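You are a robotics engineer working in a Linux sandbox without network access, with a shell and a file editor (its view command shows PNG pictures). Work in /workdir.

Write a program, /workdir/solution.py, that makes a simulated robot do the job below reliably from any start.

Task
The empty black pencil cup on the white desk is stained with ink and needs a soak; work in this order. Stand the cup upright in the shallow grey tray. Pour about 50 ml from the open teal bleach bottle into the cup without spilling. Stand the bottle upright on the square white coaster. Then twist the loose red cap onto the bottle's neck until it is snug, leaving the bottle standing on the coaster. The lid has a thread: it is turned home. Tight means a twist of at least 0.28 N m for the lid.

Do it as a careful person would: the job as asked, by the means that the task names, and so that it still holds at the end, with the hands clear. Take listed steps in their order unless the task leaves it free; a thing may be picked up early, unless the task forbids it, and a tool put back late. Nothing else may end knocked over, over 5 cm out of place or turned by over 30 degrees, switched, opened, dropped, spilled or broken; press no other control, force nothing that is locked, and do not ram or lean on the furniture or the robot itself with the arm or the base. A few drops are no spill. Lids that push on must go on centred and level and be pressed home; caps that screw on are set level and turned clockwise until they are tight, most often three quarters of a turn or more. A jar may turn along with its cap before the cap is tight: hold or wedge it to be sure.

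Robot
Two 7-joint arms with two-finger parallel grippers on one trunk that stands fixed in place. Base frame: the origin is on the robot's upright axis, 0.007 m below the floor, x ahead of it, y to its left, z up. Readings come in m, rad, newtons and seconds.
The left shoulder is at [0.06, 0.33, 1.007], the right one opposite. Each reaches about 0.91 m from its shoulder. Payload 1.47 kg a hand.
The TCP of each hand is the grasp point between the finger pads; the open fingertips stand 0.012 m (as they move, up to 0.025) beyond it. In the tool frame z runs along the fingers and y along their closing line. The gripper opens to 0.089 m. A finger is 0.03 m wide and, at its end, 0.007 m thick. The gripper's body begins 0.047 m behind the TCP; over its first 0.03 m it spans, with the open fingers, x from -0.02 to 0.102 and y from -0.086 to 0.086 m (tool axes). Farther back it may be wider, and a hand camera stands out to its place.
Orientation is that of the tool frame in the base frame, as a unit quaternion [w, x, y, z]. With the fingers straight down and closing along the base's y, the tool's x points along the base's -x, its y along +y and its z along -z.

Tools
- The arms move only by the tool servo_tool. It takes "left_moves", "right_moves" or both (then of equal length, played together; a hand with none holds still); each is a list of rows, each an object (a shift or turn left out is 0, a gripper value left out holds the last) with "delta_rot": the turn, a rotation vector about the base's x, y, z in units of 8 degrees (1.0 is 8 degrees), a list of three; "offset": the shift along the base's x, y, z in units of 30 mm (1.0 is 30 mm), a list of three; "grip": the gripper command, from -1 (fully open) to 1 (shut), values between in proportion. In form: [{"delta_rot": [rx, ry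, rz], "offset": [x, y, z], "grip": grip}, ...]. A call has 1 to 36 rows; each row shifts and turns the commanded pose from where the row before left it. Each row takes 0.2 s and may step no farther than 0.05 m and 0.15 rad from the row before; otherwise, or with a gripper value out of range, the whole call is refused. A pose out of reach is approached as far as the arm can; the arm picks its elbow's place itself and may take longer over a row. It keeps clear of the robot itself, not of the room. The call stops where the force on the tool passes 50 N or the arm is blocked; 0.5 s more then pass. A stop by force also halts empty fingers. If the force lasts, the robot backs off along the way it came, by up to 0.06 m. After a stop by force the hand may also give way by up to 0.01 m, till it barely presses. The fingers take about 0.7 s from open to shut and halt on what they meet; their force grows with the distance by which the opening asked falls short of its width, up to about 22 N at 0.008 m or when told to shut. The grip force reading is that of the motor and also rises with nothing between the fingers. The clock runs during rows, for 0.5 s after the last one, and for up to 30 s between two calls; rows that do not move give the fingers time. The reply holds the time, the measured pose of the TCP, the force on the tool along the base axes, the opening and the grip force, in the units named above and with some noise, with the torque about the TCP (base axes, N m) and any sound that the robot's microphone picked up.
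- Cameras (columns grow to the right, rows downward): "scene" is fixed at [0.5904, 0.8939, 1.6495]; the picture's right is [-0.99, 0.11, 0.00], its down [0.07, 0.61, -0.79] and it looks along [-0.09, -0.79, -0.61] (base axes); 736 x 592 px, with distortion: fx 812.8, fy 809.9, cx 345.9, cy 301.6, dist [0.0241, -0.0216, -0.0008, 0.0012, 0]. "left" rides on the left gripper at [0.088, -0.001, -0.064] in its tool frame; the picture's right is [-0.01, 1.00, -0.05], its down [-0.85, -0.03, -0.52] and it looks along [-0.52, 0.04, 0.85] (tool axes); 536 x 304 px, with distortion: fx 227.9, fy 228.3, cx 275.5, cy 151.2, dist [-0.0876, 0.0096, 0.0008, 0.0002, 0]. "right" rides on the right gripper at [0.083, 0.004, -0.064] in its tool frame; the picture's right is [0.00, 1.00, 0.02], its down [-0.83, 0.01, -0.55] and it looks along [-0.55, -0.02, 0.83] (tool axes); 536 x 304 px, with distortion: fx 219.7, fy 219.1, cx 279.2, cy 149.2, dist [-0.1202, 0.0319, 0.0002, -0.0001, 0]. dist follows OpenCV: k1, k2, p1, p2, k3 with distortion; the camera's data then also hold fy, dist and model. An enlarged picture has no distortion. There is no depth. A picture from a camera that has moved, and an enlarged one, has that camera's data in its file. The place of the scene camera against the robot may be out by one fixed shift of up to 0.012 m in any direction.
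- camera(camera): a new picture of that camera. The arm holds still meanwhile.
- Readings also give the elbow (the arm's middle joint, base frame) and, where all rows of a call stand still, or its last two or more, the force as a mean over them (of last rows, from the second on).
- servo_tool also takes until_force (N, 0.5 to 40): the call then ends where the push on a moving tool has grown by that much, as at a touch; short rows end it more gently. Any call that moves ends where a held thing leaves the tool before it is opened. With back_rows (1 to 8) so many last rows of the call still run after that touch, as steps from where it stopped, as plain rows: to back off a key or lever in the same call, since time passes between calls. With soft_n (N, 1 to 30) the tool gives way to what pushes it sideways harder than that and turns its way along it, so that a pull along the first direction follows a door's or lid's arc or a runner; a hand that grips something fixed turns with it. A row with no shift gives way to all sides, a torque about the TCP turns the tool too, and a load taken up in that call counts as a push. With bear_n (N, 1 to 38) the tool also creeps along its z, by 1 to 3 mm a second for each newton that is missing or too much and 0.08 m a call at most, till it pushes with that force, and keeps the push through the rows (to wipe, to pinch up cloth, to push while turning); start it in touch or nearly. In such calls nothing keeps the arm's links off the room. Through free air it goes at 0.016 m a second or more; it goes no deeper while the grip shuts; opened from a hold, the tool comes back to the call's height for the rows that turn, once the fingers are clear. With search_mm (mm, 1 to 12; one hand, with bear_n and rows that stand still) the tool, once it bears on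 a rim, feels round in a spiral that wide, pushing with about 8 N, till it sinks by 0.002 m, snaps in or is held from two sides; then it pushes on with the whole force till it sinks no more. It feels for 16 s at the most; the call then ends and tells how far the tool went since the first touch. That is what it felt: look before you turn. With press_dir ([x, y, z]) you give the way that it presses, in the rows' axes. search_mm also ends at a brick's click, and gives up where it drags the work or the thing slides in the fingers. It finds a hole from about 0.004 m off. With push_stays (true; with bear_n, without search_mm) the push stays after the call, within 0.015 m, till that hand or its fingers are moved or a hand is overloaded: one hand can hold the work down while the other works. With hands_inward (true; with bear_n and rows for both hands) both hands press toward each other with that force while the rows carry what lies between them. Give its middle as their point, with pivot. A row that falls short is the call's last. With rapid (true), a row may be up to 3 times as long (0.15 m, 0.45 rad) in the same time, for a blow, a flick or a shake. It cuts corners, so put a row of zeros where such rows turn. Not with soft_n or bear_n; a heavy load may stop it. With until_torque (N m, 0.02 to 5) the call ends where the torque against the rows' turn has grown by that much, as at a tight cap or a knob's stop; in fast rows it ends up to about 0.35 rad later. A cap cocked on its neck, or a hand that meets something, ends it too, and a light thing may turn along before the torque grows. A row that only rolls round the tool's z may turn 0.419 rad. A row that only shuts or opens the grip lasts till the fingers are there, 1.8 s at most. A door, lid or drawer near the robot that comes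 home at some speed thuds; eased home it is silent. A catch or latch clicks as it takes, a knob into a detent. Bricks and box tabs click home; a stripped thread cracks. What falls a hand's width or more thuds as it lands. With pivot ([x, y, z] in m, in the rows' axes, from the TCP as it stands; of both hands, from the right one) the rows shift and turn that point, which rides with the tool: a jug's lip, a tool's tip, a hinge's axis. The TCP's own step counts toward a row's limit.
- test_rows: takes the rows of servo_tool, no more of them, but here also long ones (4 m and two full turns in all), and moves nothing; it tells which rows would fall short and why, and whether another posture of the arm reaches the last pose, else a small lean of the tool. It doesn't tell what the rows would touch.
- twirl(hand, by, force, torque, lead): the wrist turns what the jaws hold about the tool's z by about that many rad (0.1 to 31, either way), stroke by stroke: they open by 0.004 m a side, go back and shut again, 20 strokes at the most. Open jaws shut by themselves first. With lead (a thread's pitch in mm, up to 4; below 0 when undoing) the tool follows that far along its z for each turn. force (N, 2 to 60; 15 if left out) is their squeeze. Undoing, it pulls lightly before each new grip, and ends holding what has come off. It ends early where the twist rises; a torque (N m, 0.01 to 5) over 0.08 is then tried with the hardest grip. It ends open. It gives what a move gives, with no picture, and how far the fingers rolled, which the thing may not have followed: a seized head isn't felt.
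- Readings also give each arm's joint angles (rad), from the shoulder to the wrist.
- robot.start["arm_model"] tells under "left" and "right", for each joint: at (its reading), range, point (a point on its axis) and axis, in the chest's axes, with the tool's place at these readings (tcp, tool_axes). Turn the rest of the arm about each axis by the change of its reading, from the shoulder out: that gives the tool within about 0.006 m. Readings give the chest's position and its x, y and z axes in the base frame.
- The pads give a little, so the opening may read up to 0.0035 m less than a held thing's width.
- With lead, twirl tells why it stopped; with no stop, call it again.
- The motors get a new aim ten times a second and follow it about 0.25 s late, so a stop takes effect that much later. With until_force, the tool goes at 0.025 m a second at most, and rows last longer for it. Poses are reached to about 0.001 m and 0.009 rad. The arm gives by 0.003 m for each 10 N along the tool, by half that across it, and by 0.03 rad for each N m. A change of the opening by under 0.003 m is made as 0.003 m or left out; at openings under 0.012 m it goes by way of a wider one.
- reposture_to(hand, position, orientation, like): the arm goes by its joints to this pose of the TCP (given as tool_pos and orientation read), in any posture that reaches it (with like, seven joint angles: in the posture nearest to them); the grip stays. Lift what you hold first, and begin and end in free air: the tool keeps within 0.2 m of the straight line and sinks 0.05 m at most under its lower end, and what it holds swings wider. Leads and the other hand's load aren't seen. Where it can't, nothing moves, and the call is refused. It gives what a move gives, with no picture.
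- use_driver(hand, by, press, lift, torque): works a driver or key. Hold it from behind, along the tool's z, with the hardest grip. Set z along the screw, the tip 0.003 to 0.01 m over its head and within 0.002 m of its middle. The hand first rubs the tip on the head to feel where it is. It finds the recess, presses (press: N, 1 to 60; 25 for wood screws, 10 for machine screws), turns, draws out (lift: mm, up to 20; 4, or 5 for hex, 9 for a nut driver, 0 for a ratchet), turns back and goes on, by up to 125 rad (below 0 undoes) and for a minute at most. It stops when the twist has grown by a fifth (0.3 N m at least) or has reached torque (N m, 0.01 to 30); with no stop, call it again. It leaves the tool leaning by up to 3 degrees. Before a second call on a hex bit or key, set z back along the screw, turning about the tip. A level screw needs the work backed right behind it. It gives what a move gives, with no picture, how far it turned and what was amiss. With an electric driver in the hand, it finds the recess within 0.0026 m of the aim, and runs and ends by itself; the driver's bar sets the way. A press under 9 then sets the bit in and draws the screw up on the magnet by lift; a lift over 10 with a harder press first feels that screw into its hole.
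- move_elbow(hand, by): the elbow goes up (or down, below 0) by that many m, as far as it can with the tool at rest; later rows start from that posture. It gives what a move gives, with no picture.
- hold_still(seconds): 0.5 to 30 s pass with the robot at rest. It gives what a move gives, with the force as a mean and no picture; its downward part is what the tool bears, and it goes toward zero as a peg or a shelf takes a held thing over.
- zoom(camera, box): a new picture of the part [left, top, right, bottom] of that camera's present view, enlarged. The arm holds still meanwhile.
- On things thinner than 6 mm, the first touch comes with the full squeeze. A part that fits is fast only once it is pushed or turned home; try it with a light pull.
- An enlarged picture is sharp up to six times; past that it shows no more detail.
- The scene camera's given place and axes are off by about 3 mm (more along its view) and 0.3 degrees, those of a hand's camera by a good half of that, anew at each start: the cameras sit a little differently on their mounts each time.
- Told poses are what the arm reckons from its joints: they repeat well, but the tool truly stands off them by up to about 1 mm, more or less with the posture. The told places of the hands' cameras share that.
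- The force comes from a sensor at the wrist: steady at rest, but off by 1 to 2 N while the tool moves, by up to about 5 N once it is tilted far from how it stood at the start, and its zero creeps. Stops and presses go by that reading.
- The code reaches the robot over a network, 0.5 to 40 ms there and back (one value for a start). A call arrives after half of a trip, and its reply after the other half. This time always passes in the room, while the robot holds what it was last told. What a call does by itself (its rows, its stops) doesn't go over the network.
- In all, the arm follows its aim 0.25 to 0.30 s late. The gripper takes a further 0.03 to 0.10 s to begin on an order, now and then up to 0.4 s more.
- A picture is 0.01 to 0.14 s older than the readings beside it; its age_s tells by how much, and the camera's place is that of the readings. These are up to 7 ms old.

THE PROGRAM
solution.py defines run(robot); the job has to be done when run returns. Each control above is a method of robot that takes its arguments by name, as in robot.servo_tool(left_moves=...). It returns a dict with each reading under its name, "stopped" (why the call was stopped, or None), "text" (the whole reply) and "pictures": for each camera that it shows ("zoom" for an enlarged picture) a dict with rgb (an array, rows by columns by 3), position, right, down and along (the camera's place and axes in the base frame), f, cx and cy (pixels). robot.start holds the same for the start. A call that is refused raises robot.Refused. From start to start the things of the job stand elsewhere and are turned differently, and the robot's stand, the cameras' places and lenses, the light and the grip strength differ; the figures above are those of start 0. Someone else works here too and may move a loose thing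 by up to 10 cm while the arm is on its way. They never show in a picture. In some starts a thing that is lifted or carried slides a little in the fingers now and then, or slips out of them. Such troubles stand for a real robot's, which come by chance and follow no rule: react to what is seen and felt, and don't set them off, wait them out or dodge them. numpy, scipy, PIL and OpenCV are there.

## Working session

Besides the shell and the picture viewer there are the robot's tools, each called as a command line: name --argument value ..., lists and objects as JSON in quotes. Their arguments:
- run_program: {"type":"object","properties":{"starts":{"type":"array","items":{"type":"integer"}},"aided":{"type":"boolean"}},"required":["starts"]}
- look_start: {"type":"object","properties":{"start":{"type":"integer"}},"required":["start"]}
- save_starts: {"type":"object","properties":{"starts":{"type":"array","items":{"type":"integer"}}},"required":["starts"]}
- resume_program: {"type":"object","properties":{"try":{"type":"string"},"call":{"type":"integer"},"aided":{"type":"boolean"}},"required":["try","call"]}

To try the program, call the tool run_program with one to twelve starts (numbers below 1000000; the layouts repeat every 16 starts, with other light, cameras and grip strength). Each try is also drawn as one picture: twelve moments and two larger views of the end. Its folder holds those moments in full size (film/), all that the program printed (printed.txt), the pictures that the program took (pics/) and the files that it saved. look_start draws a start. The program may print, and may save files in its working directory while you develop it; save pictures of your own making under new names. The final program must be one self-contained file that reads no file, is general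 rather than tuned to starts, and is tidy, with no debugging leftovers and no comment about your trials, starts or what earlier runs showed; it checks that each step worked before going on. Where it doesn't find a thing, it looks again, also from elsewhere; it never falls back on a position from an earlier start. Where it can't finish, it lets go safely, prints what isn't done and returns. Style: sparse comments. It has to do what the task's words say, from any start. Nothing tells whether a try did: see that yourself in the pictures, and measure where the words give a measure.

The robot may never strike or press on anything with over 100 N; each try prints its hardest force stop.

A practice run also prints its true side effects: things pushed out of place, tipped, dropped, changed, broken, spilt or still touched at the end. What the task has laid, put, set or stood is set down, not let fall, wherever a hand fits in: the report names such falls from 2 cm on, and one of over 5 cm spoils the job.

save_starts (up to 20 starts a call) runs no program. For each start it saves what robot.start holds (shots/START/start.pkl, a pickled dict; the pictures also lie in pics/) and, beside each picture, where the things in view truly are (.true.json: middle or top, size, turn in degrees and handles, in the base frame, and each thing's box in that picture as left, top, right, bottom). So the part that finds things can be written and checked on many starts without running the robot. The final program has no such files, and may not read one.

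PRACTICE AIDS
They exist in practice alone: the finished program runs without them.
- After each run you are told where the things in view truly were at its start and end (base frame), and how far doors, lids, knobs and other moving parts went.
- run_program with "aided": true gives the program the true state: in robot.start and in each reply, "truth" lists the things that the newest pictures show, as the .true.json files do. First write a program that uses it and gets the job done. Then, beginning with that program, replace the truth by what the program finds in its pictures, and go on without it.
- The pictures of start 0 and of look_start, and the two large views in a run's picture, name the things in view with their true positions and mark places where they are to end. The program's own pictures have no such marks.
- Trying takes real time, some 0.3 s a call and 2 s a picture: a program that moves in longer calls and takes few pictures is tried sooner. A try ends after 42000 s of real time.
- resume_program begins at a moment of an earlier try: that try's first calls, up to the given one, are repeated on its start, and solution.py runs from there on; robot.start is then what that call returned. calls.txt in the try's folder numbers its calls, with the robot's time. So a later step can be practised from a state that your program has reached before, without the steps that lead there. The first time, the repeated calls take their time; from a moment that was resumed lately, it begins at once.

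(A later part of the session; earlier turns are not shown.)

```bash
cd /workdir/dev; ls; wc -l p*.py; cat b.sh; cat p5_job.py
```

```text
aid1.py
aid2.py
aid3.py
aid4.py
aid5.py
aid6.py
aid_common.py
aid_eyes.py
b.sh
base.py
dl.py
e1.py
e10.py
e11.py
e12.py
e13.py
e14.py
e2.py
e3.py
e4.py
e5.py
e6.py
e7.py
e8.py
e9.py
ed.py
errs.py
ev.py
ex1.py
ex2.py
ex3.py
f1.py
f2.py
f3.py
f4.py
f5.py
f6.py
f7.py
f8.py
f9.py
hand0.py
lv.sh
mont.py
old_job_aided.py
p1_geom.py
p2_arm.py
p3_view.py
p5_job.py
p9_dev.py
res.py
rp.py
sub.py
t1.py
t2.py
t3.py
t4.py
t5.py
t6.py
t7.py
tm.sh
util.py
v1.py
v2.py
v3.py
x_cuponly.py
x_dump.py
x_nohold.py
x_raw.py
x_resume.py
x_roll.py
x_seatdrop.py
x_trouble.py
   88 p1_geom.py
  139 p2_arm.py
  353 p3_view.py
  517 p5_job.py
   83 p9_dev.py
 1180 total
#!/bin/sh
cd /workdir/dev
if [ "$1" = final ]; then cat p1_geom.py p2_arm.py p3_view.py p5_job.py > ../solution.py
else cat p1_geom.py p2_arm.py p3_view.py p5_job.py p9_dev.py "$@" > ../solution.py; fi
python3 -m py_compile ../solution.py && (python3 -m pyflakes ../solution.py 2>/dev/null; wc -l ../solution.py)


RIGHT_POSTURE = (0.0, 0.0, 0.0, 1.8, 0.0, 1.3, 0.0)
CUP_POSTURE = (-0.9, 0.7, 1.3, 2.3, -2.0, 0.9, -1.2)
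BOTTLE_POSTURE = (0.3, 0.3, 0.5, 2.2, -2.2, 1.06, -0.7)
CUP_LOOKOUT = Pose((0.5, 0.26, 1.15), tool_frame(rad(12), rad(38), math.pi))
CUP_CARRY, BOTTLE_CARRY = 0.03, 0.025
CAP_OPENING = 0.052
HAND_CORNERS = np.array([(x, side * y, z) for side in (-1, 1) for xs, y, z in (
    ((-0.015, 0.015), 0.033, 0.021), ((-0.015, 0.015), 0.039, -0.015), ((-0.018, 0.018), 0.055, -0.03),
    ((-0.02, 0.02), 0.074, -0.05), ((-0.022, 0.037), 0.05, -0.047), ((-0.056, 0.111), 0.025, -0.07)) for x in xs])


def cup_grasp(cup, heading, side):
    """Pinch the cup's left or right wall with a low hand, to pass under the lamp."""
    axis = cup.axes[:, 2]
    facing = Pose(cup.p, turn(np.cross(UP, axis)) @ turn(UP * heading))
    lean = rad(66) + min(0.0, math.asin(axis @ flat(heading)))
    corner = Pose((0.012, side * CUP_BORE, CUP_HEIGHT - 0.015), tool_frame(0, lean, math.pi))
    return facing @ corner @ Pose((-0.015, 0, -0.025))


def cap_grasp(cap, heading, lean):
    """Close across the cap's axis, the fingertips a little above what it rests on."""
    x, y, _ = cap.axes[:, 2] @ tool_frame(heading, lean)
    roll = wrap(math.atan2(y, x), math.pi) if cap.tilt > 0.1 else 0.0
    grasp = Pose(cap(CAP.middle), tool_frame(heading, lean, roll))
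    return grasp.backed((CAP.lowest(cap) + 0.008 - grasp(HAND_CORNERS)[:, 2].min()) / math.cos(lean))


def in_fingers(tool):
    """The ways in which a held thing can move between the pads."""
    x, y, z = tool.axes.T
    return shifts(0.02, x, z) + shifts(0.004, y) + turns(0.2, y) + turns(0.06, x, z)


class Job:
    def __init__(self, robot):
        self.robot = robot
        self.left, self.right = Arm(robot, "left"), Arm(robot, "right")
        self.desk = 0.75
        self.places = {}
        self.cup_home = self.rest = self.flow_tilt = self.dry = None
        self.poured = 0.0
        self.unseen_doses = 0
        self.bottle_placed = self.cap_upright = self.cap_seated = False

    def watch(self, target, aside=0.0):
        target = np.array([target[0], target[1] - aside, self.desk])
        heading = azimuth(target - self.right.shoulder) / 2
        self.right.go(self.right.viewpoint(target, self.desk + 0.5, heading, 0.0))

    def look(self, eye, shape, lift=0.0, everywhere=False):
        last, level = self.places.get(shape), self.desk + lift
        if everywhere or not last:
            place = eye.locate(shape, np.array([0.68, eye.arm.pose.p[1], level]), 0.4)
        else:
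            place = eye.locate(shape, np.array([*last.p[:2], level]), 0.15, shape.resting(last, level))
        if place:
            self.places[shape] = place
        return place

    def find(self, shape, lift=0.0):
        """Look from where the right hand is, then from other places along the desk."""
        place = self.look(self.right.eye, shape, lift)
        for y in (-0.15, -0.38, 0.05):
            if not place:
                self.watch((0.68, y))
                place = self.look(self.right.eye, shape, lift, everywhere=True)
        if not place:
            raise Setback(f"the {shape.name} is not to be seen on the desk")
        return place

    def triangulate(self, shape):
        """Two views, the last from straight above, tell at what height the thing rests."""
        place, views = self.find(shape), []
        for aside in (0.2, 0.02):
            self.watch(place.p, aside)
            views.append(self.right.eye.close_up(shape, place, 0.03))
        place, share = fit(views, shape, self.find(shape), ON_DESK + shifts(0.03, UP), 0.02)
        if share < 0.45:
            raise Setback(f"two views of the {shape.name} disagree")
        self.places[shape] = place
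        return place

    def confirm(self, eye, shape):
        before = self.places[shape]
        place = self.look(eye, shape, shape.lowest(before) - self.desk)
        if not place or apart(place.p, before.p) > 0.013:
            raise Setback(f"the {shape.name} is no longer where it was")
        return place

    def check_load(self, arm, eye):
        """Measure how the held thing now sits in the fingers."""
        shape = arm.held
        if not arm.holds(shape):
            raise Setback(f"the {shape.name} left the fingers")
        guess = arm.pose @ arm.load
        view = eye.close_up(shape, guess, 0.025)
        pose, share = max((fit([view], shape, guess, in_fingers(arm.pose), reach) for reach in (0.006, 0.013, 0.028)),
                          key=lambda each: each[1])
        if share < 0.3:
            raise Setback(f"the {shape.name} cannot be made out in the fingers")
        arm.load = arm.pose.inverse() @ pose
        self.places[shape] = Pose(pose.p, turn(UP * pose.yaw))

    def approach(self, arm, eye, shape, grasp_at, stops):
        """Close in by stages, looking at each whether the thing is still there."""
        arm.release_width = arm.opening
        too_deep = (arm.pose.p - grasp_at(self.places[shape]).backed(stops[0]).p) @ arm.pose.axes[:, 2]
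        if too_deep > 0.01:
            arm.go(arm.pose.backed(too_deep))
        for distance in stops:
            arm.way_out = stops[0] - distance
            arm.go(grasp_at(self.places[shape]).backed(distance))
            self.confirm(eye, shape)
        grasp = grasp_at(self.places[shape])
        arm.way_out = stops[0]
        arm.go(grasp.backed(stops[-1] - 0.005))
        if arm.feel(grasp, 5):
            if np.linalg.norm(arm.pose.p - grasp.p) > 0.004:
                raise Setback(f"the hand met something on its way to the {shape.name}")
            arm.go(arm.pose.backed(0.004))
        return self.confirm(eye, shape)

    def survey(self):
        self.right.adopt(RIGHT_POSTURE, Pose((0.55, -0.12, 1.16), tool_frame(rad(10), rad(32))))
        self.desk = self.triangulate(BOTTLE).p[2]

    def take_cup(self):
        left = self.left
        self.watch(self.places[BOTTLE].p)
        tray = self.find(TRAY)
        left.adopt(CUP_POSTURE, CUP_LOOKOUT)
        cup = self.look(left.eye, CUP) or self.find(CUP)
        self.cup_home = min(self.cup_home or cup, cup, key=lambda place: place.p[0])
        # Player, lamp foot and shade leave one low way in and out: past the foremost place where the cup has stood.
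        way = cup.p - self.cup_home.p + (0.067, -0.026, 0)
        side = -math.copysign(1, way[1])
        heading = azimuth(way) + side * math.asin(CUP_BORE / np.linalg.norm(way))
        left.grip(0.022)
        cup = self.approach(left, left.eye, CUP, lambda place: cup_grasp(place, heading, side), (0.12, 0.055))
        left.grasp(CUP, cup, (0.0012, 0.014))
        gap = np.linalg.norm(np.maximum(abs(tray.inverse()(self.cup_home.p)) - np.divide(TRAY_SIZE, 2), 0))
        run_up = np.clip(gap - CUP_RADIUS - 0.01, 0, 0.06)
        lifted = left.pose.moved(UP * 0.01)
        out = lifted.moved((self.cup_home.p - cup.p) * (1, 1, 0))
        left.go(lifted, out, out.moved(UP * (CUP_CARRY - 0.01) - flat(0.1) * run_up), step=0.012)

    def place_cup(self):
        left = self.left
        if not left.holds(CUP):
            self.take_cup()
        for _ in range(4):
            self.check_load(left, left.eye)
            goal = left.bearing(self.find(TRAY).p + UP * TRAY_FLOOR, left.taken_at.axes)
            if apart(goal.p, left.pose.p) < 0.006:
                break
            above = goal.moved(UP * (CUP_CARRY - TRAY_FLOOR))
            raised = left.pose.moved(UP * max(0.0, above.p[2] - left.pose.p[2]))
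            left.go(raised, raised.moved((0.6 * min(0.0, above.p[0] - raised.p[0]), 0, 0)), above, step=0.02)
        else:
            raise Setback("the cup does not come to rest over the tray")
        left.set_down(goal)
        self.places[STOOD_CUP] = Pose(left.pose(left.load.p))
        self.desk = self.places[STOOD_CUP].p[2] - TRAY_FLOOR - 0.0015
        left.way_out = 0.09
        left.withdraw()
        left.go(CUP_LOOKOUT.moved((0, 0.07, 0)))
        along, across, _ = self.find(TRAY).inverse()(self.find(STOOD_CUP, TRAY_FLOOR).p)
        if abs(along) > 0.045 or abs(across) > 0.014:
            raise Setback("the cup does not stand in the middle of the tray")

    def side_heading(self, place):
        return azimuth(place - self.left.shoulder) + rad(25)

    def swivel_needed(self, bottle):
        return wrap(self.side_heading(bottle.p) - bottle.yaw, math.pi)

    def bottle_grasp(self, bottle):
        swivel = self.swivel_needed(bottle)
        if not rad(-24) < swivel < rad(18):
            raise Setback("the bottle's wide side faces the hand")
        heading = self.side_heading(bottle.p) - np.clip(swivel, rad(-16), rad(10))
        return Pose(bottle.p + UP * BOTTLE_GRIP_HEIGHT, tool_frame(heading, math.pi / 2, math.pi)).backed(0.002)

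    def face_bottle(self):
        """Swivel the bottle by its neck until the left hand can span it."""
        right = self.right
        for _ in range(3):
            self.watch(self.places[BOTTLE].p)
            bottle = self.find(BOTTLE)
            swivel = self.swivel_needed(bottle)
            if right.held or rad(-14) < swivel < rad(9):
                return
            axes = tool_frame(azimuth(bottle.p - right.shoulder) - swivel / 2, rad(18))
            right.grip(0.07)
            self.approach(right, right.eye, BOTTLE, lambda place: Pose(place.p + UP * 0.255, axes), (0.05,))
            right.grasp(NECK, bottle, (0.024, 0.038))
            right.go(Pose(right.pose.p, turn(UP * swivel) @ axes))
            self.places[BOTTLE] = Pose(bottle.p, turn(UP * swivel) @ bottle.axes)
            right.withdraw()

    def take_bottle(self):
        left = self.left
        self.face_bottle()
        if left.posture is not BOTTLE_POSTURE:
            left.adopt(BOTTLE_POSTURE, Pose((0.52, 0.26, 1.14), tool_frame(rad(10), math.pi / 2, math.pi)))
            left.go(self.bottle_grasp(self.places[BOTTLE]).backed(0.15).moved((0, 0.1, 0.06)))
        left.grip(0.089)
        self.confirm(self.right.eye, BOTTLE)
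        bottle = self.approach(left, self.right.eye, BOTTLE, self.bottle_grasp, (0.13, 0.072))
        empty = left.weigh()
        left.grasp(BOTTLE, bottle, (0.055, 0.078))
        left.go(left.pose.moved(UP * BOTTLE_CARRY), step=0.007)
        if self.flow_tilt is None:
            # A fuller bottle starts to run sooner; begin a few degrees short of that.
            self.flow_tilt = rad(93.5 - 2.3 * np.clip(left.weigh() - empty, 2.5, 10))
        cup = self.places[STOOD_CUP].p
        self.rest = np.array([(bottle.p[0] + cup[0]) / 2, cup[1] - 0.17, self.desk])

    def pour_pose(self, tilt):
        """The mouth swings from the resting place to just over the cup, the bottle's foot clear of the desk."""
        heading = self.side_heading(self.rest)
        across = flat(heading + math.pi / 2)
        axes = turn(-flat(heading) * tilt) @ tool_frame(heading, math.pi / 2, math.pi)
        cos, sin = math.cos(tilt), math.sin(tilt)
        mouth = self.places[STOOD_CUP].p - across * (0.012 + NECK_RADIUS * cos)
        mouth += (self.rest - mouth) * max(0.0, 1 - tilt / rad(50)) ** 1.5
        mouth[2] = self.desk + max(TRAY_FLOOR + CUP_HEIGHT + 0.012 + 0.045 * cos + NECK_RADIUS * sin,
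                                   BOTTLE_CARRY + MOUTH_HEIGHT * cos + 0.045 * sin,
                                   BOTTLE_CARRY + (MOUTH_HEIGHT - BOTTLE_GRIP_HEIGHT) * cos + 0.095 * sin)
        return Pose(mouth - axes @ self.left.load(UP * MOUTH_HEIGHT), axes)

    def tip(self, tilt, pace=rad(5)):
        x, y, _ = self.left.pose.axes[2]
        now = math.atan2(abs(y), -x)
        tilts = np.linspace(now, tilt, 2 + int(abs(tilt - now) / pace))[1:]
        self.left.go(*map(self.pour_pose, tilts), step=0.03 if len(tilts) > 1 else 0.015)

    def aim_neck(self, view):
        left = self.left
        guess = left.pose @ left.load
        pose, share = fit([view], NECK, guess, in_fingers(left.pose)[:2], 0.018)
        if share > 0.4 and np.linalg.norm(pose.p - guess.p) > 0.004:
            left.load = left.pose.inverse() @ pose

    def pooled(self, wall):
        return floor_shine(*wall) > self.dry + 1.25

    def inspect_cup(self):
        """Look into the cup at a slant, and return its exact pose in that view."""
        right = self.right
        target = self.places[STOOD_CUP].p + UP * 0.05
        right.go(right.viewpoint(target, self.desk + 0.47, azimuth(target - right.shoulder), rad(24)))
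        cup = self.confirm(right.eye, STOOD_CUP)
        view = right.eye.close_up(RIM, cup, 0.008)
        cup, share = fit([view], RIM, cup, ON_DESK[:2], 0.006)
        if share < 0.35:
            raise Setback("the cup's rim cannot be made out")
        wall = cup_wall(view, cup, (-20, 40))
        self.dry = self.dry or floor_shine(*wall)
        self.poured = (liquid_volume(*wall) or self.poured) if self.pooled(wall) else 0.0
        return cup

    def trickle(self, cup, goal):
        """Tip in small steps until the level in the cup reaches goal, or the bottle is a whole dose lighter."""
        left, eye = self.left, self.right.eye
        wet, weights = self.poured > 0, []
        tilt, rate = self.flow_tilt, 1.0
        self.tip(tilt, rad(1.5))
        aim = self.pour_pose(tilt)
        while tilt < rad(104):
            tilt += rad(0.7 if not wet else 0.25 if rate < 1.5 else 0.03)
            # The joints stick over such short steps, so each counts from the last aim, not from the reading.
            since, last_aim, aim = left.clock, aim, self.pour_pose(tilt)
            left.go(aim, step=0.005, start=last_aim)
            self.flow_tilt = max(self.flow_tilt, tilt - rad(0.5))
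            weights.append(left.weigh())
            view = eye.close_up(RIM, cup, 0.016)
            rim, share = fit([view], RIM, cup, ON_DESK[:2], 0.006)
            if share < 0.25 or apart(rim.p, cup.p) > 0.002:
                raise Setback("the cup has moved")
            wall = cup_wall(view, cup, (5, 45))
            wet = wet or floor_shine(*wall, 60) > self.dry + 0.5
            if self.pooled(wall) or self.poured > 2 * PUDDLE_ML:
                if self.poured < PUDDLE_ML:
                    self.poured, rate = PUDDLE_ML, 3.0
                # The stream ruffles the surface; a reading that no flow could explain is passed over.
                lapse = left.clock - since
                flow = ((liquid_volume(*wall) or math.inf) - self.poured) / lapse
                flow = flow if -2 < flow < 10 else rate
                self.poured, rate = self.poured + flow * lapse, max(1.0, (rate + flow) / 2)
                wait = (goal - self.poured) / rate - 0.2
                if wait < 1.5:
                    return time.sleep(max(wait, 0))
            elif len(weights) > 5 and (np.mean(weights[:-3]) - np.mean(weights[-3:])) * ML_PER_NEWTON > DOSE_ML:
                self.unseen_doses += 1
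                return None
            self.aim_neck(view)
        raise Setback("too little runs from the bottle")

    def pour(self):
        left = self.left
        if not left.holds(BOTTLE):
            self.take_bottle()
        self.watch(self.places[BOTTLE].p, aside=0.15)
        self.check_load(left, self.right.eye)
        for _ in range(6):
            cup = self.inspect_cup()
            if self.poured > DOSE_ML - 4:
                return
            if self.unseen_doses > 1:
                raise Setback("the bottle gets lighter, but nothing shows in the cup")
            self.tip(0)
            try:
                self.tip(self.flow_tilt - rad(14))
                self.check_load(left, self.right.eye)
                self.trickle(cup, 0.72 * DOSE_ML + 0.3 * self.poured)
            finally:
                self.tip(0)
        raise Setback("the cup holds too little")

    def pick_cap(self):
        """Take the cap however it lies, from the side that leaves the hand most room."""
        right = self.right
        self.places.pop(CAP, None)
        self.watch((0.7, self.rest[1]), aside=0.2)
        cap = self.triangulate(CAP)
        self.cap_upright = closed_end_up(right.eye.close_up(CAP, cap, 0.016), cap)
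        level = max(self.desk, CAP.lowest(cap) - 0.003)
        cap = self.places[CAP] = CAP.resting(cap, level)
        room = room_around(right.eye.close_up(CAP, cap, 0.11), np.array([*cap(CAP.middle)[:2], level]))

        def merit(choice):
            grasp = cap_grasp(cap, *choice)
            gap = min(room(grasp.backed(distance)(HAND_CORNERS)).min() for distance in (0, 0.02, 0.04))
            return min(gap, 0.015) - 0.004 * abs(choice[0] - rad(20)) - 0.008 * abs(choice[1] - rad(22) * self.cap_upright)

        choices = [(rad(heading), rad(lean)) for heading in range(-20, 91, 10) for lean in (0, 14, 22, 30, 38, 46)]
        for choice in sorted(choices, key=merit, reverse=True):
            grasp = cap_grasp(cap, *choice).moved((0.015, 0, 0))
            if all(right.solve(grasp.backed(distance), RIGHT_POSTURE) is not None for distance in (0, 0.14)):
                break
        else:
            raise Setback("the cap is out of reach")
        right.grip(CAP_OPENING)
        cap = self.approach(right, right.eye, CAP, lambda place: cap_grasp(place, *choice), (0.14, 0.045))
        right.grasp(CAP, cap, (0.026, 0.04))
        right.go(right.pose.moved(UP * 0.008), right.pose.backed(0.14), step=0.015)
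        right.way_out = 0.0

    def topple_cap(self):
        """Set the cap on its edge on the coaster, so that it falls over by a quarter turn."""
        right = self.right
        self.left.go(self.pour_pose(0).moved((0, 0.07, 0.012)), step=0.015)
        self.watch(self.rest, aside=0.17)
        spot, axes = self.find(COASTER).p + UP * COASTER_SIZE[2], tool_frame(rad(15), rad(68))
        goal = Pose(spot + UP * 0.021 - axes @ right.load(CAP.middle), axes)
        right.go(goal.moved(UP * 0.12), goal.moved(UP * 0.015))
        right.set_down(goal)
        right.way_out = 0.06
        right.withdraw()

    def take_cap(self):
        for _ in range(6):
            if not self.right.holds(CAP):
                self.pick_cap()
            if self.cap_upright:
                return
            self.topple_cap()
        raise Setback("the cap does not come to stand closed end up")

    def stand_bottle(self):
        """The cap is fetched first: the right forearm passes low over the coaster on the way to it."""
        left, right = self.left, self.right
        if self.bottle_placed:
            self.bottle_placed = False
            left.withdraw()
        if not left.holds(BOTTLE):
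            self.take_bottle()
        if not right.holds(CAP):
            self.tip(0)
        self.take_cap()
        self.tip(0)
        self.watch(self.rest, aside=0.17)
        coaster = self.find(COASTER)
        self.check_load(left, right.eye)
        spot = coaster.p + UP * COASTER_SIZE[2]
        axes = tool_frame(self.side_heading(spot), math.pi / 2, math.pi)
        foot = (left.pose @ left.load).p
        route = (foot[:2], (min(foot[0], spot[0]), spot[1]), spot[:2])
        left.go(*(left.bearing(np.array([x, y, spot[2] + 0.018]), axes) for x, y in route), step=0.015)
        self.watch(spot, aside=0.16)
        self.check_load(left, right.eye)
        self.check_coaster()
        left.go(left.bearing(spot + UP * 0.012, axes))
        left.set_down(left.bearing(spot, axes))
        left.release()
        self.check_coaster()
        if apart(self.find(BOTTLE, COASTER_SIZE[2]).p, spot) > 0.014:
            raise Setback("the bottle is not in the middle of the coaster")
        self.bottle_placed = True

    def check_coaster(self):
        """The bottle hides much of the coaster: see a part of it in its place, or at least none elsewhere."""
        coaster = self.places[COASTER]
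        place = self.right.eye.locate(COASTER, coaster.p, 0.15, coaster) or coaster
        if apart(place.p, coaster.p) > 0.012:
            self.places[COASTER] = place
            raise Setback("the coaster is no longer where it was")

    def seat_cap(self):
        left, right = self.left, self.right
        bottle = self.places[BOTTLE]
        heading = azimuth(bottle.p - right.shoulder)
        axes = turn(UP * (heading - right.taken_at.yaw)) @ right.taken_at.axes
        right.go(right.bearing(bottle(UP * (MOUTH_HEIGHT + 0.03)) - flat(heading) * 0.06, axes))
        bottle = self.confirm(right.eye, BOTTLE)
        mouth = np.array([*bottle.p[:2], self.desk + COASTER_SIZE[2] + MOUTH_HEIGHT])
        for height in (0.022, 0.01):
            self.check_load(right, right.eye)
            right.go(right.bearing(mouth + UP * height, axes), step=0.015)
        above = right.pose
        right.feel(above.moved(-UP * 0.042), 4)
        if above.p[2] - right.pose.p[2] < 0.024:
            right.servo([{}] * 3, bear_n=6, search_mm=6, press_dir=[0, 0, -1])
        if not 0.024 < above.p[2] - right.pose.p[2] < 0.041:
            right.go(above.moved(UP * 0.02), step=0.01)
            raise Setback("the cap did not go onto the neck")
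        self.places[CAP] = Pose((right.pose @ right.load).p)
        self.cap_seated = True
        right.release_width, right.way_out = 0.06, 0.045
        right.release()

    def sight_cap(self):
        freedom = shifts(0.01, *np.eye(3)) + turns(0.1, *np.eye(3)[:2])
        cap, share = self.right.eye.measure(CAP, self.places[CAP], freedom)
        if share < 0.35:
            raise Setback("the cap cannot be made out on the neck")
        self.places[CAP] = Pose(cap(CAP.middle) - CAP.middle)
        return cap

    def close_bottle(self):
        left, right = self.left, self.right
        if not self.cap_seated and not (self.bottle_placed and right.holds(CAP)):
            self.stand_bottle()
        if not left.holds(BOTTLE):
            left.grasp(BOTTLE, self.places[BOTTLE], (0.055, 0.078))
        if not self.cap_seated:
            self.seat_cap()
        axes = tool_frame(azimuth(self.places[CAP].p - right.shoulder), 0)
        right.go(Pose(self.places[CAP].p + UP * 0.029, axes))
        self.sight_cap()
        right.go(Pose(self.places[CAP].p + UP * 0.029, axes))
        for _ in range(5):
            reply = right.read(self.robot.twirl(hand="right", by=7, force=20, torque=CAP_TORQUE, lead=3.5))
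            if "torque asked" in (reply["stopped"] or "") and reply["fingers rolled"] < 0.2:
                break
        else:
            raise Setback("the cap does not come tight")
        self.sight_cap()
        right.way_out = 0.045

    def clear_hands(self):
        self.right.withdraw()
        self.left.withdraw()
        self.watch(self.places[BOTTLE].p)
        if apart(self.find(BOTTLE, COASTER_SIZE[2]).p, self.places[COASTER].p) > 0.02:
            raise Setback("the bottle has not stayed in the middle of the coaster")

    def recover(self):
        """Draw back each hand that holds nothing it should keep."""
        for arm in (self.right, self.left):
            arm.read(self.robot.hold_still(seconds=0.5))
            if not any(map(arm.holds, (CUP, BOTTLE, CAP))):
                arm.held = None
                arm.withdraw()

    def let_go(self, arm):
        """Set down what the hand holds, the cap well to the right of the bottle, and draw back."""
        if arm.held and arm.holds(arm.held):
            spot, height = arm.taken_at, 0.025
            if arm.held is CAP:
                spot, height = Pose(self.places[BOTTLE].p + (0.06, -0.18, -0.01), spot.axes), 0.12
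                arm.go(Pose((*spot.p[:2], arm.pose.p[2]), spot.axes))
            if np.linalg.norm(arm.pose.p - spot.p) > 0.005:
                arm.go(spot.moved(UP * height), step=0.02)
                arm.feel(spot.moved(-UP * 0.01), 3.5)
            arm.way_out = 0.09
        arm.withdraw()

    def attempt(self, action, *arguments):
        try:
            action(*arguments)
        except (Setback, self.robot.Refused) as trouble:
            print(f"Setback: {trouble}.")
            return False
        return True


def run(robot):
    job = Job(robot)
    steps = [(job.survey, "find the desk"), (job.place_cup, "stand the cup in the tray"),
             (job.pour, "pour 50 ml into the cup"), (job.stand_bottle, "stand the bottle on the coaster"),
             (job.close_bottle, "twist the cap tight"), (job.clear_hands, "leave the bottle standing on the coaster")]
    for index, (step, _) in enumerate(steps):
        for _ in range(5):
            if job.attempt(step):
                break
            job.attempt(job.recover)
        else:
            for arm in (job.left, job.right):
                job.attempt(job.let_go, arm)
            print("Not done: " + "; ".join(name for _, name in steps[index:]) + ".")
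            return
    print(f"Done; the cup holds about {job.poured:.0f} ml.")
```

```bash
cd /workdir/dev; cat p1_geom.py p2_arm.py p9_dev.py
```

```text
"""Stand the cup in the tray, pour 50 ml into it, stand the bottle on the coaster and cap it."""
import math
import time

import cv2
import numpy as np
from scipy.ndimage import binary_opening, binary_propagation, distance_transform_edt, map_coordinates
from scipy.spatial.transform import Rotation

rad = math.radians
UP = np.array([0.0, 0.0, 1.0])

NEAREST = 0.46
CUP_RADIUS, CUP_HEIGHT = 0.0421, 0.095
CUP_BORE, CUP_FLOOR = 0.0385, 0.003
TRAY_SIZE, TRAY_FLOOR = (0.21, 0.122, 0.02), 0.0045
COASTER_SIZE = (0.089, 0.089, 0.007)
CAP_RADIUS, CAP_HEIGHT = 0.0172, 0.028
NECK_RADIUS, MOUTH_HEIGHT = 0.015, 0.263
BOTTLE_GRIP_HEIGHT = 0.135
DOSE_ML, PUDDLE_ML, ML_PER_NEWTON = 50, 10, 100
CAP_TORQUE = 0.42


class Setback(Exception):
    """A step did not go as planned."""


def unit(v):
    return np.asarray(v, float) / np.linalg.norm(v, axis=-1, keepdims=True)


def flat(heading):
    return np.array([math.cos(heading), math.sin(heading), 0.0])


def azimuth(v):
    return math.atan2(v[1], v[0])


def wrap(angle, period):
    return (angle + period / 2) % period - period / 2


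def apart(a, b):
    return math.hypot(a[0] - b[0], a[1] - b[1])


def turn(vector):
    return Rotation.from_rotvec(vector).as_matrix()


def turn_vector(matrix):
    return Rotation.from_matrix(matrix).as_rotvec()


def tool_frame(heading, lean, roll=0.0):
    """Fingers lean from straight down toward heading; at roll 0 the camera is on top."""
    return turn(UP * heading) @ turn([0, math.pi - lean, 0]) @ turn(UP * (math.pi + roll))


class Pose:
    def __init__(self, p, axes=None):
        self.p = np.array(p, float)
        self.axes = np.eye(3) if axes is None else axes

    def __call__(self, points):
        return np.asarray(points, float) @ self.axes.T + self.p

    def __matmul__(self, other):
        return Pose(self(other.p), self.axes @ other.axes)

    def inverse(self):
        return Pose(-self.p @ self.axes, self.axes.T)

    def moved(self, shift):
        return Pose(self.p + shift, self.axes)

    def backed(self, distance):
        return self.moved(-distance * self.axes[:, 2])

    @property
    def yaw(self):
        return azimuth(self.axes[:, 0])

    @property
    def tilt(self):
        return math.acos(np.clip(self.axes[2, 2], -1, 1))


class Arm:
    def __init__(self, robot, name):
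        self.robot, self.name = robot, name
        start = robot.start
        self.read(start)
        self.model = start["arm_model"][name]
        self.chest = Pose(start["chest position"], np.array(start["chest axes"], float).T)
        self.shoulder = self.chest(self.model["point"][1])
        self.eye = Eye(self)
        self.posture = None
        self.held = self.load = self.taken_at = None
        self.release_width, self.least_width, self.way_out = 0.089, 0.0, 0.0

    def read(self, reply):
        w, x, y, z = reply[self.name + "_orientation"]
        self.pose = Pose(reply[self.name + "_tool_pos"], Rotation.from_quat([x, y, z, w]).as_matrix())
        self.joints = reply[self.name + "_joint angles"]
        self.opening = reply[self.name + "_opening"]
        self.clock = reply["clock"]
        return reply

    def solve(self, goal, seed):
        """Joint angles near seed that reach goal, or None."""
        goal = self.chest.inverse() @ goal
        low, high = np.array(self.model["range"]).T + [[0.08], [-0.08]]
        joints = np.array(seed, float)
        for _ in range(80):
            link, points, axes = Pose(np.zeros(3)), [], []
            for point, axis, angle in zip(self.model["point"], unit(self.model["axis"]), joints - self.model["at"]):
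                points.append(link(point))
                axes.append(link.axes @ axis)
                link = link @ Pose(point, turn(axis * angle)) @ Pose(np.negative(point))
            tool = link @ Pose(self.model["tcp"], np.array(self.model["tool_axes"]).T)
            error = np.r_[goal.p - tool.p, 0.3 * turn_vector(goal.axes @ tool.axes.T)]
            if np.linalg.norm(error) < 2e-4:
                return joints
            jacobian = np.hstack([np.cross(axes, tool.p - points), 0.3 * np.array(axes)]).T
            step = jacobian.T @ np.linalg.solve(jacobian @ jacobian.T + 1e-4 * np.eye(6), error)
            joints = np.clip(joints + step * min(1.0, 0.3 / np.abs(step).max()), low, high)
        return None

    def servo(self, rows, **options):
        return self.read(self.robot.servo_tool(**{self.name + "_moves": rows}, **options))["stopped"]

    def play(self, poses, step, start=None, **options):
        rows, last = [], start or self.pose
        for pose in poses:
            shift, swing = pose.p - last.p, turn_vector(pose.axes @ last.axes.T)
            count = max(1, math.ceil(np.linalg.norm(shift) / step), math.ceil(np.linalg.norm(swing) / 0.11))
            rows += [{"offset": (shift / count / 0.03).tolist(),
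                      "delta_rot": (swing / count / rad(8)).tolist()}] * count
            last = pose
        for first in range(0, len(rows), 36):
            stopped = self.servo(rows[first:first + 36], **options)
            if stopped:
                return stopped
        return None

    def go(self, *poses, step=0.035, start=None):
        stopped = self.play(poses, step, start)
        if stopped or np.linalg.norm(self.pose.p - poses[-1].p) > 0.01:
            raise Setback(f"the {self.name} arm did not arrive ({stopped or 'out of reach'})")

    def feel(self, pose, force):
        """Creep toward pose; tells why the move ended early, if it did."""
        return self.play([pose], 0.003, until_force=force)

    def grip(self, width):
        self.servo([{"grip": float(np.clip(1 - 2 * width / 0.089, -1, 1))}])

    def grasp(self, shape, place, widths):
        self.release_width = self.opening
        self.grip(0)
        if not widths[0] < self.opening < widths[1]:
            raise Setback(f"the fingers did not close on the {shape.name}")
        self.held, self.least_width = shape, widths[0]
        self.load, self.taken_at = self.pose.inverse() @ place, self.pose

    def holds(self, shape):
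        return self.held is shape and self.opening > self.least_width

    def bearing(self, place, axes):
        """The tool pose, turned about like axes, that has its load upright at place."""
        righting = np.cross(axes @ self.load.axes[:, 2], UP)
        size = max(np.linalg.norm(righting), 1e-9)
        axes = turn(righting / size * math.asin(min(size, 0.5))) @ axes
        return Pose(place - axes @ self.load.p, axes)

    def set_down(self, goal):
        """Lower the load until it bears on something at the expected height."""
        above = self.pose
        touched = self.feel(goal.moved(-UP * 0.02), 3.5)
        if not self.holds(self.held):
            raise Setback(f"the {self.held.name} left the fingers")
        if not touched or self.pose.p[2] > goal.p[2] + 0.008:
            self.go(above, step=0.01)
            raise Setback(f"the {self.held.name} did not come down where expected")

    def release(self):
        self.held = None
        self.grip(self.release_width)

    def withdraw(self):
        distance, self.way_out = self.way_out, 0.0
        if distance:
            self.release()
            self.go(self.pose.backed(distance), step=0.018)

    def adopt(self, posture, pose):
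        if posture is self.posture:
            return self.go(pose)
        x, y, z, w = Rotation.from_matrix(pose.axes).as_quat().tolist()
        outward = math.copysign(0.08, self.shoulder[1])
        for shift in ((0, 0, 0), (0, outward, 0), (-0.04, 2 * outward, 0.04)):
            joints = self.solve(pose.moved(shift), posture)
            try:
                reply = self.robot.reposture_to(hand=self.name, position=(pose.p + shift).tolist(), orientation=[w, x, y, z],
                                                like=list(posture) if joints is None else joints.tolist())
            except self.robot.Refused:
                continue
            if not self.read(reply)["stopped"]:
                self.posture = posture
                return None
        raise Setback(f"the {self.name} arm could not change its posture")

    def weigh(self):
        return -self.read(self.robot.hold_still(seconds=0.5))[self.name + "_mean force"][2]

    def viewpoint(self, target, height, heading, slant):
        """A tool pose whose camera sees target past the fingers, no flatter than the reach demands."""
        for angle in np.arange(slant, rad(60), rad(4)):
            axes = tool_frame(heading, angle + rad(22))
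            eye = target + (UP - flat(heading) * math.tan(angle)) * (height - target[2])
            pose = Pose(eye - axes @ self.eye.mount.p, axes)
            if self.solve(pose.moved(flat(heading) * 0.025), self.posture) is not None:
                return pose
        raise Setback(f"the {self.name} camera cannot be brought to look")


# ---- development logging only ----
import pickle, sys, traceback
np.set_printoptions(precision=4, suppress=True, linewidth=220)
_LOG = open("log.txt", "w"); _FITS = []; _TRUTH = {}; _N = [0]; _T0 = [0.0]; _CLOCK = [0.0]
_KEYS = {"cup": ("pencil cup", .095), "tray": ("stone tray", .02), "bottle": ("bleach bottle", .263), "neck": ("bleach bottle", .263),
         "coaster": ("transfer coaster", .007), "cap": ("lid", .028), "finger": ("-", 0)}
def note(*a): print(*a, file=_LOG, flush=True)
def _watch(r):
    for t in r.get("truth") or []:
        t = dict(t); t.setdefault("tilt", 0); t.setdefault("yaw", 0); t["n"] = _N[0]
        if "centre" not in t: continue
        if t["name"] not in [k for k, _ in _KEYS.values()]: t["name"] += str(t.get("size"))
        o = _TRUTH.get(t["name"])
        if o and (np.linalg.norm(np.subtract(o["centre"], t["centre"])) > 0.003 or abs(o["tilt"] - t["tilt"]) > 2):
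            note("      TRUE moved", t["name"], t["centre"], t["yaw"], t["tilt"])
        _TRUTH[t["name"]] = t
def _where():
    names = [f.name for f in traceback.extract_stack() if f.name in vars(Job)]
    return ">".join(n for n in names if n not in ("attempt", "__init__"))
class _Robot:
    def __init__(self, robot): self._r = robot; self.start = robot.start; self.Refused = robot.Refused; _watch(robot.start)
    def __getattr__(self, name):
        f = getattr(self._r, name)
        def call(**k):
            cpu = time.process_time() - _T0[0]
            try: r = f(**k)
            except self.Refused as e:
                note("REFUSED", name, e); raise
            finally: _T0[0] = time.process_time()
            _N[0] += 1; _CLOCK[0] = r.get("clock", _CLOCK[0])
            h = k.get("hand") or k.get("camera") or ("right" if "right_moves" in k else "left")
            if name in ("camera", "zoom"): note(_N[0], "cpu%.1f" % cpu if cpu > .5 else "", name, h, _where())
            else:
                opts = {a: (len(b) if a.endswith("moves") else b) for a, b in k.items() if a not in ("hand", "position", "orientation", "like")}
                note(_N[0], "%.1f" % _CLOCK[0], "cpu%.1f" % cpu if cpu > .5 else "", name.replace("servo_tool", ""), " ".join("%s=%s" % (a.replace("_moves", ""), b) for a, b in opts.items()), r[h + "_tool_pos"], "open", r[h + "_opening"], "F", r.get(h + "_mean force") or r[h + "_wrist_force"],
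                     "STOP " + str(r["stopped"])[:110] if r["stopped"] else "", r.get("fingers rolled", ""), _where())
                extra = {a: b for a, b in r.items() if not a.startswith(("left", "right", "chest", "stopped")) and a not in ("clock", "text", "stopped", "pictures", "truth", "fingers rolled")}
                if extra: note("      extra", extra)
            _watch(r)
            return r
        return call
_fit = fit
def fit(views, shape, pose, freedom, reach):
    p, share = _fit(views, shape, pose, freedom, reach)
    key, h = _KEYS[shape.name]; t = _TRUTH.get(key); err = ""
    if t and t["n"] == _N[0]:
        err = "ERR %s yaw %.0f tilt %.1f/%s" % (((p(UP * h / 2) - t["centre"]) * 1e3).round(1), math.degrees(wrap(p.yaw - rad(t["yaw"]), shape.period or 1e-6)), math.degrees(p.tilt), t["tilt"])
    same = _FITS and _FITS[-1]["n"] == _N[0] and np.linalg.norm(_FITS[-1]["got"][0] - p.p) < 0.001 and abs(_FITS[-1]["share"] - share) < .06
    if not same: note("    fit#%d" % len(_FITS), shape.name, "share %.2f" % share, p.p, "yaw %.0f tilt %.1f" % (math.degrees(p.yaw), math.degrees(p.tilt)), "d", ((p(shape.middle) - pose(shape.middle)) * 1e3).round(1), err)
    _FITS.append(dict(n=_N[0], shape=[k for k, v in globals().items() if v is shape][0], guess=(pose.p, pose.axes), freedom=freedom, reach=reach, got=(p.p, p.axes), share=share, truth=t, where=_where()))
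    return p, share
_pooled = Job.pooled
def _log_pooled(self, wall):
    p = _pooled(self, wall); v = liquid_volume(*wall)
    note("    level", (v and round(v, 1)) if p else "-", "raw", v, "shine %.2f/%.2f" % (floor_shine(*wall), floor_shine(*wall, 60)), "tilt %.2f" % math.degrees(math.atan2(abs(self.left.pose.axes[2, 1]), -self.left.pose.axes[2, 0])), "poured %.1f" % self.poured)
    return p
Job.pooled = _log_pooled
_print = print
def print(*a, **k):
    if not k: note("PRINT", *a); a = ("[%d]" % _N[0],) + a
    _print(*a, **k)
class _P(pickle.Pickler):
    def persistent_id(self, o):
        if isinstance(o, _Robot): return "robot"
        if isinstance(o, (Shape, type)) and o.__module__ == __name__ or isinstance(o, tuple) and len(o) == 7:
            return next((k for k, v in globals().items() if v is o and not k.startswith("_")), None)
class _U(pickle.Unpickler):
    def persistent_load(self, k): return self.robot if k == "robot" else globals()[k]
_attempt = Job.attempt; _STEP = [None]
def _save_attempt(self, action, *a):
    if action.__name__ not in ("recover", "let_go"): _STEP[0] = action.__name__
    if action.__name__ != "<lambda>":
        with open("state_%d.pkl" % _N[0], "wb") as f:
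            for arm in (self.left, self.right): arm.eye.lens.rgb = None
            _P(f).dump((_STEP[0], self.__dict__))
    return _attempt(self, action, *a)
Job.attempt = _save_attempt
_run = run
def run(robot):
    try: _run(_Robot(robot))
    finally: pickle.dump(_FITS, open("fits.pkl", "wb"))
```

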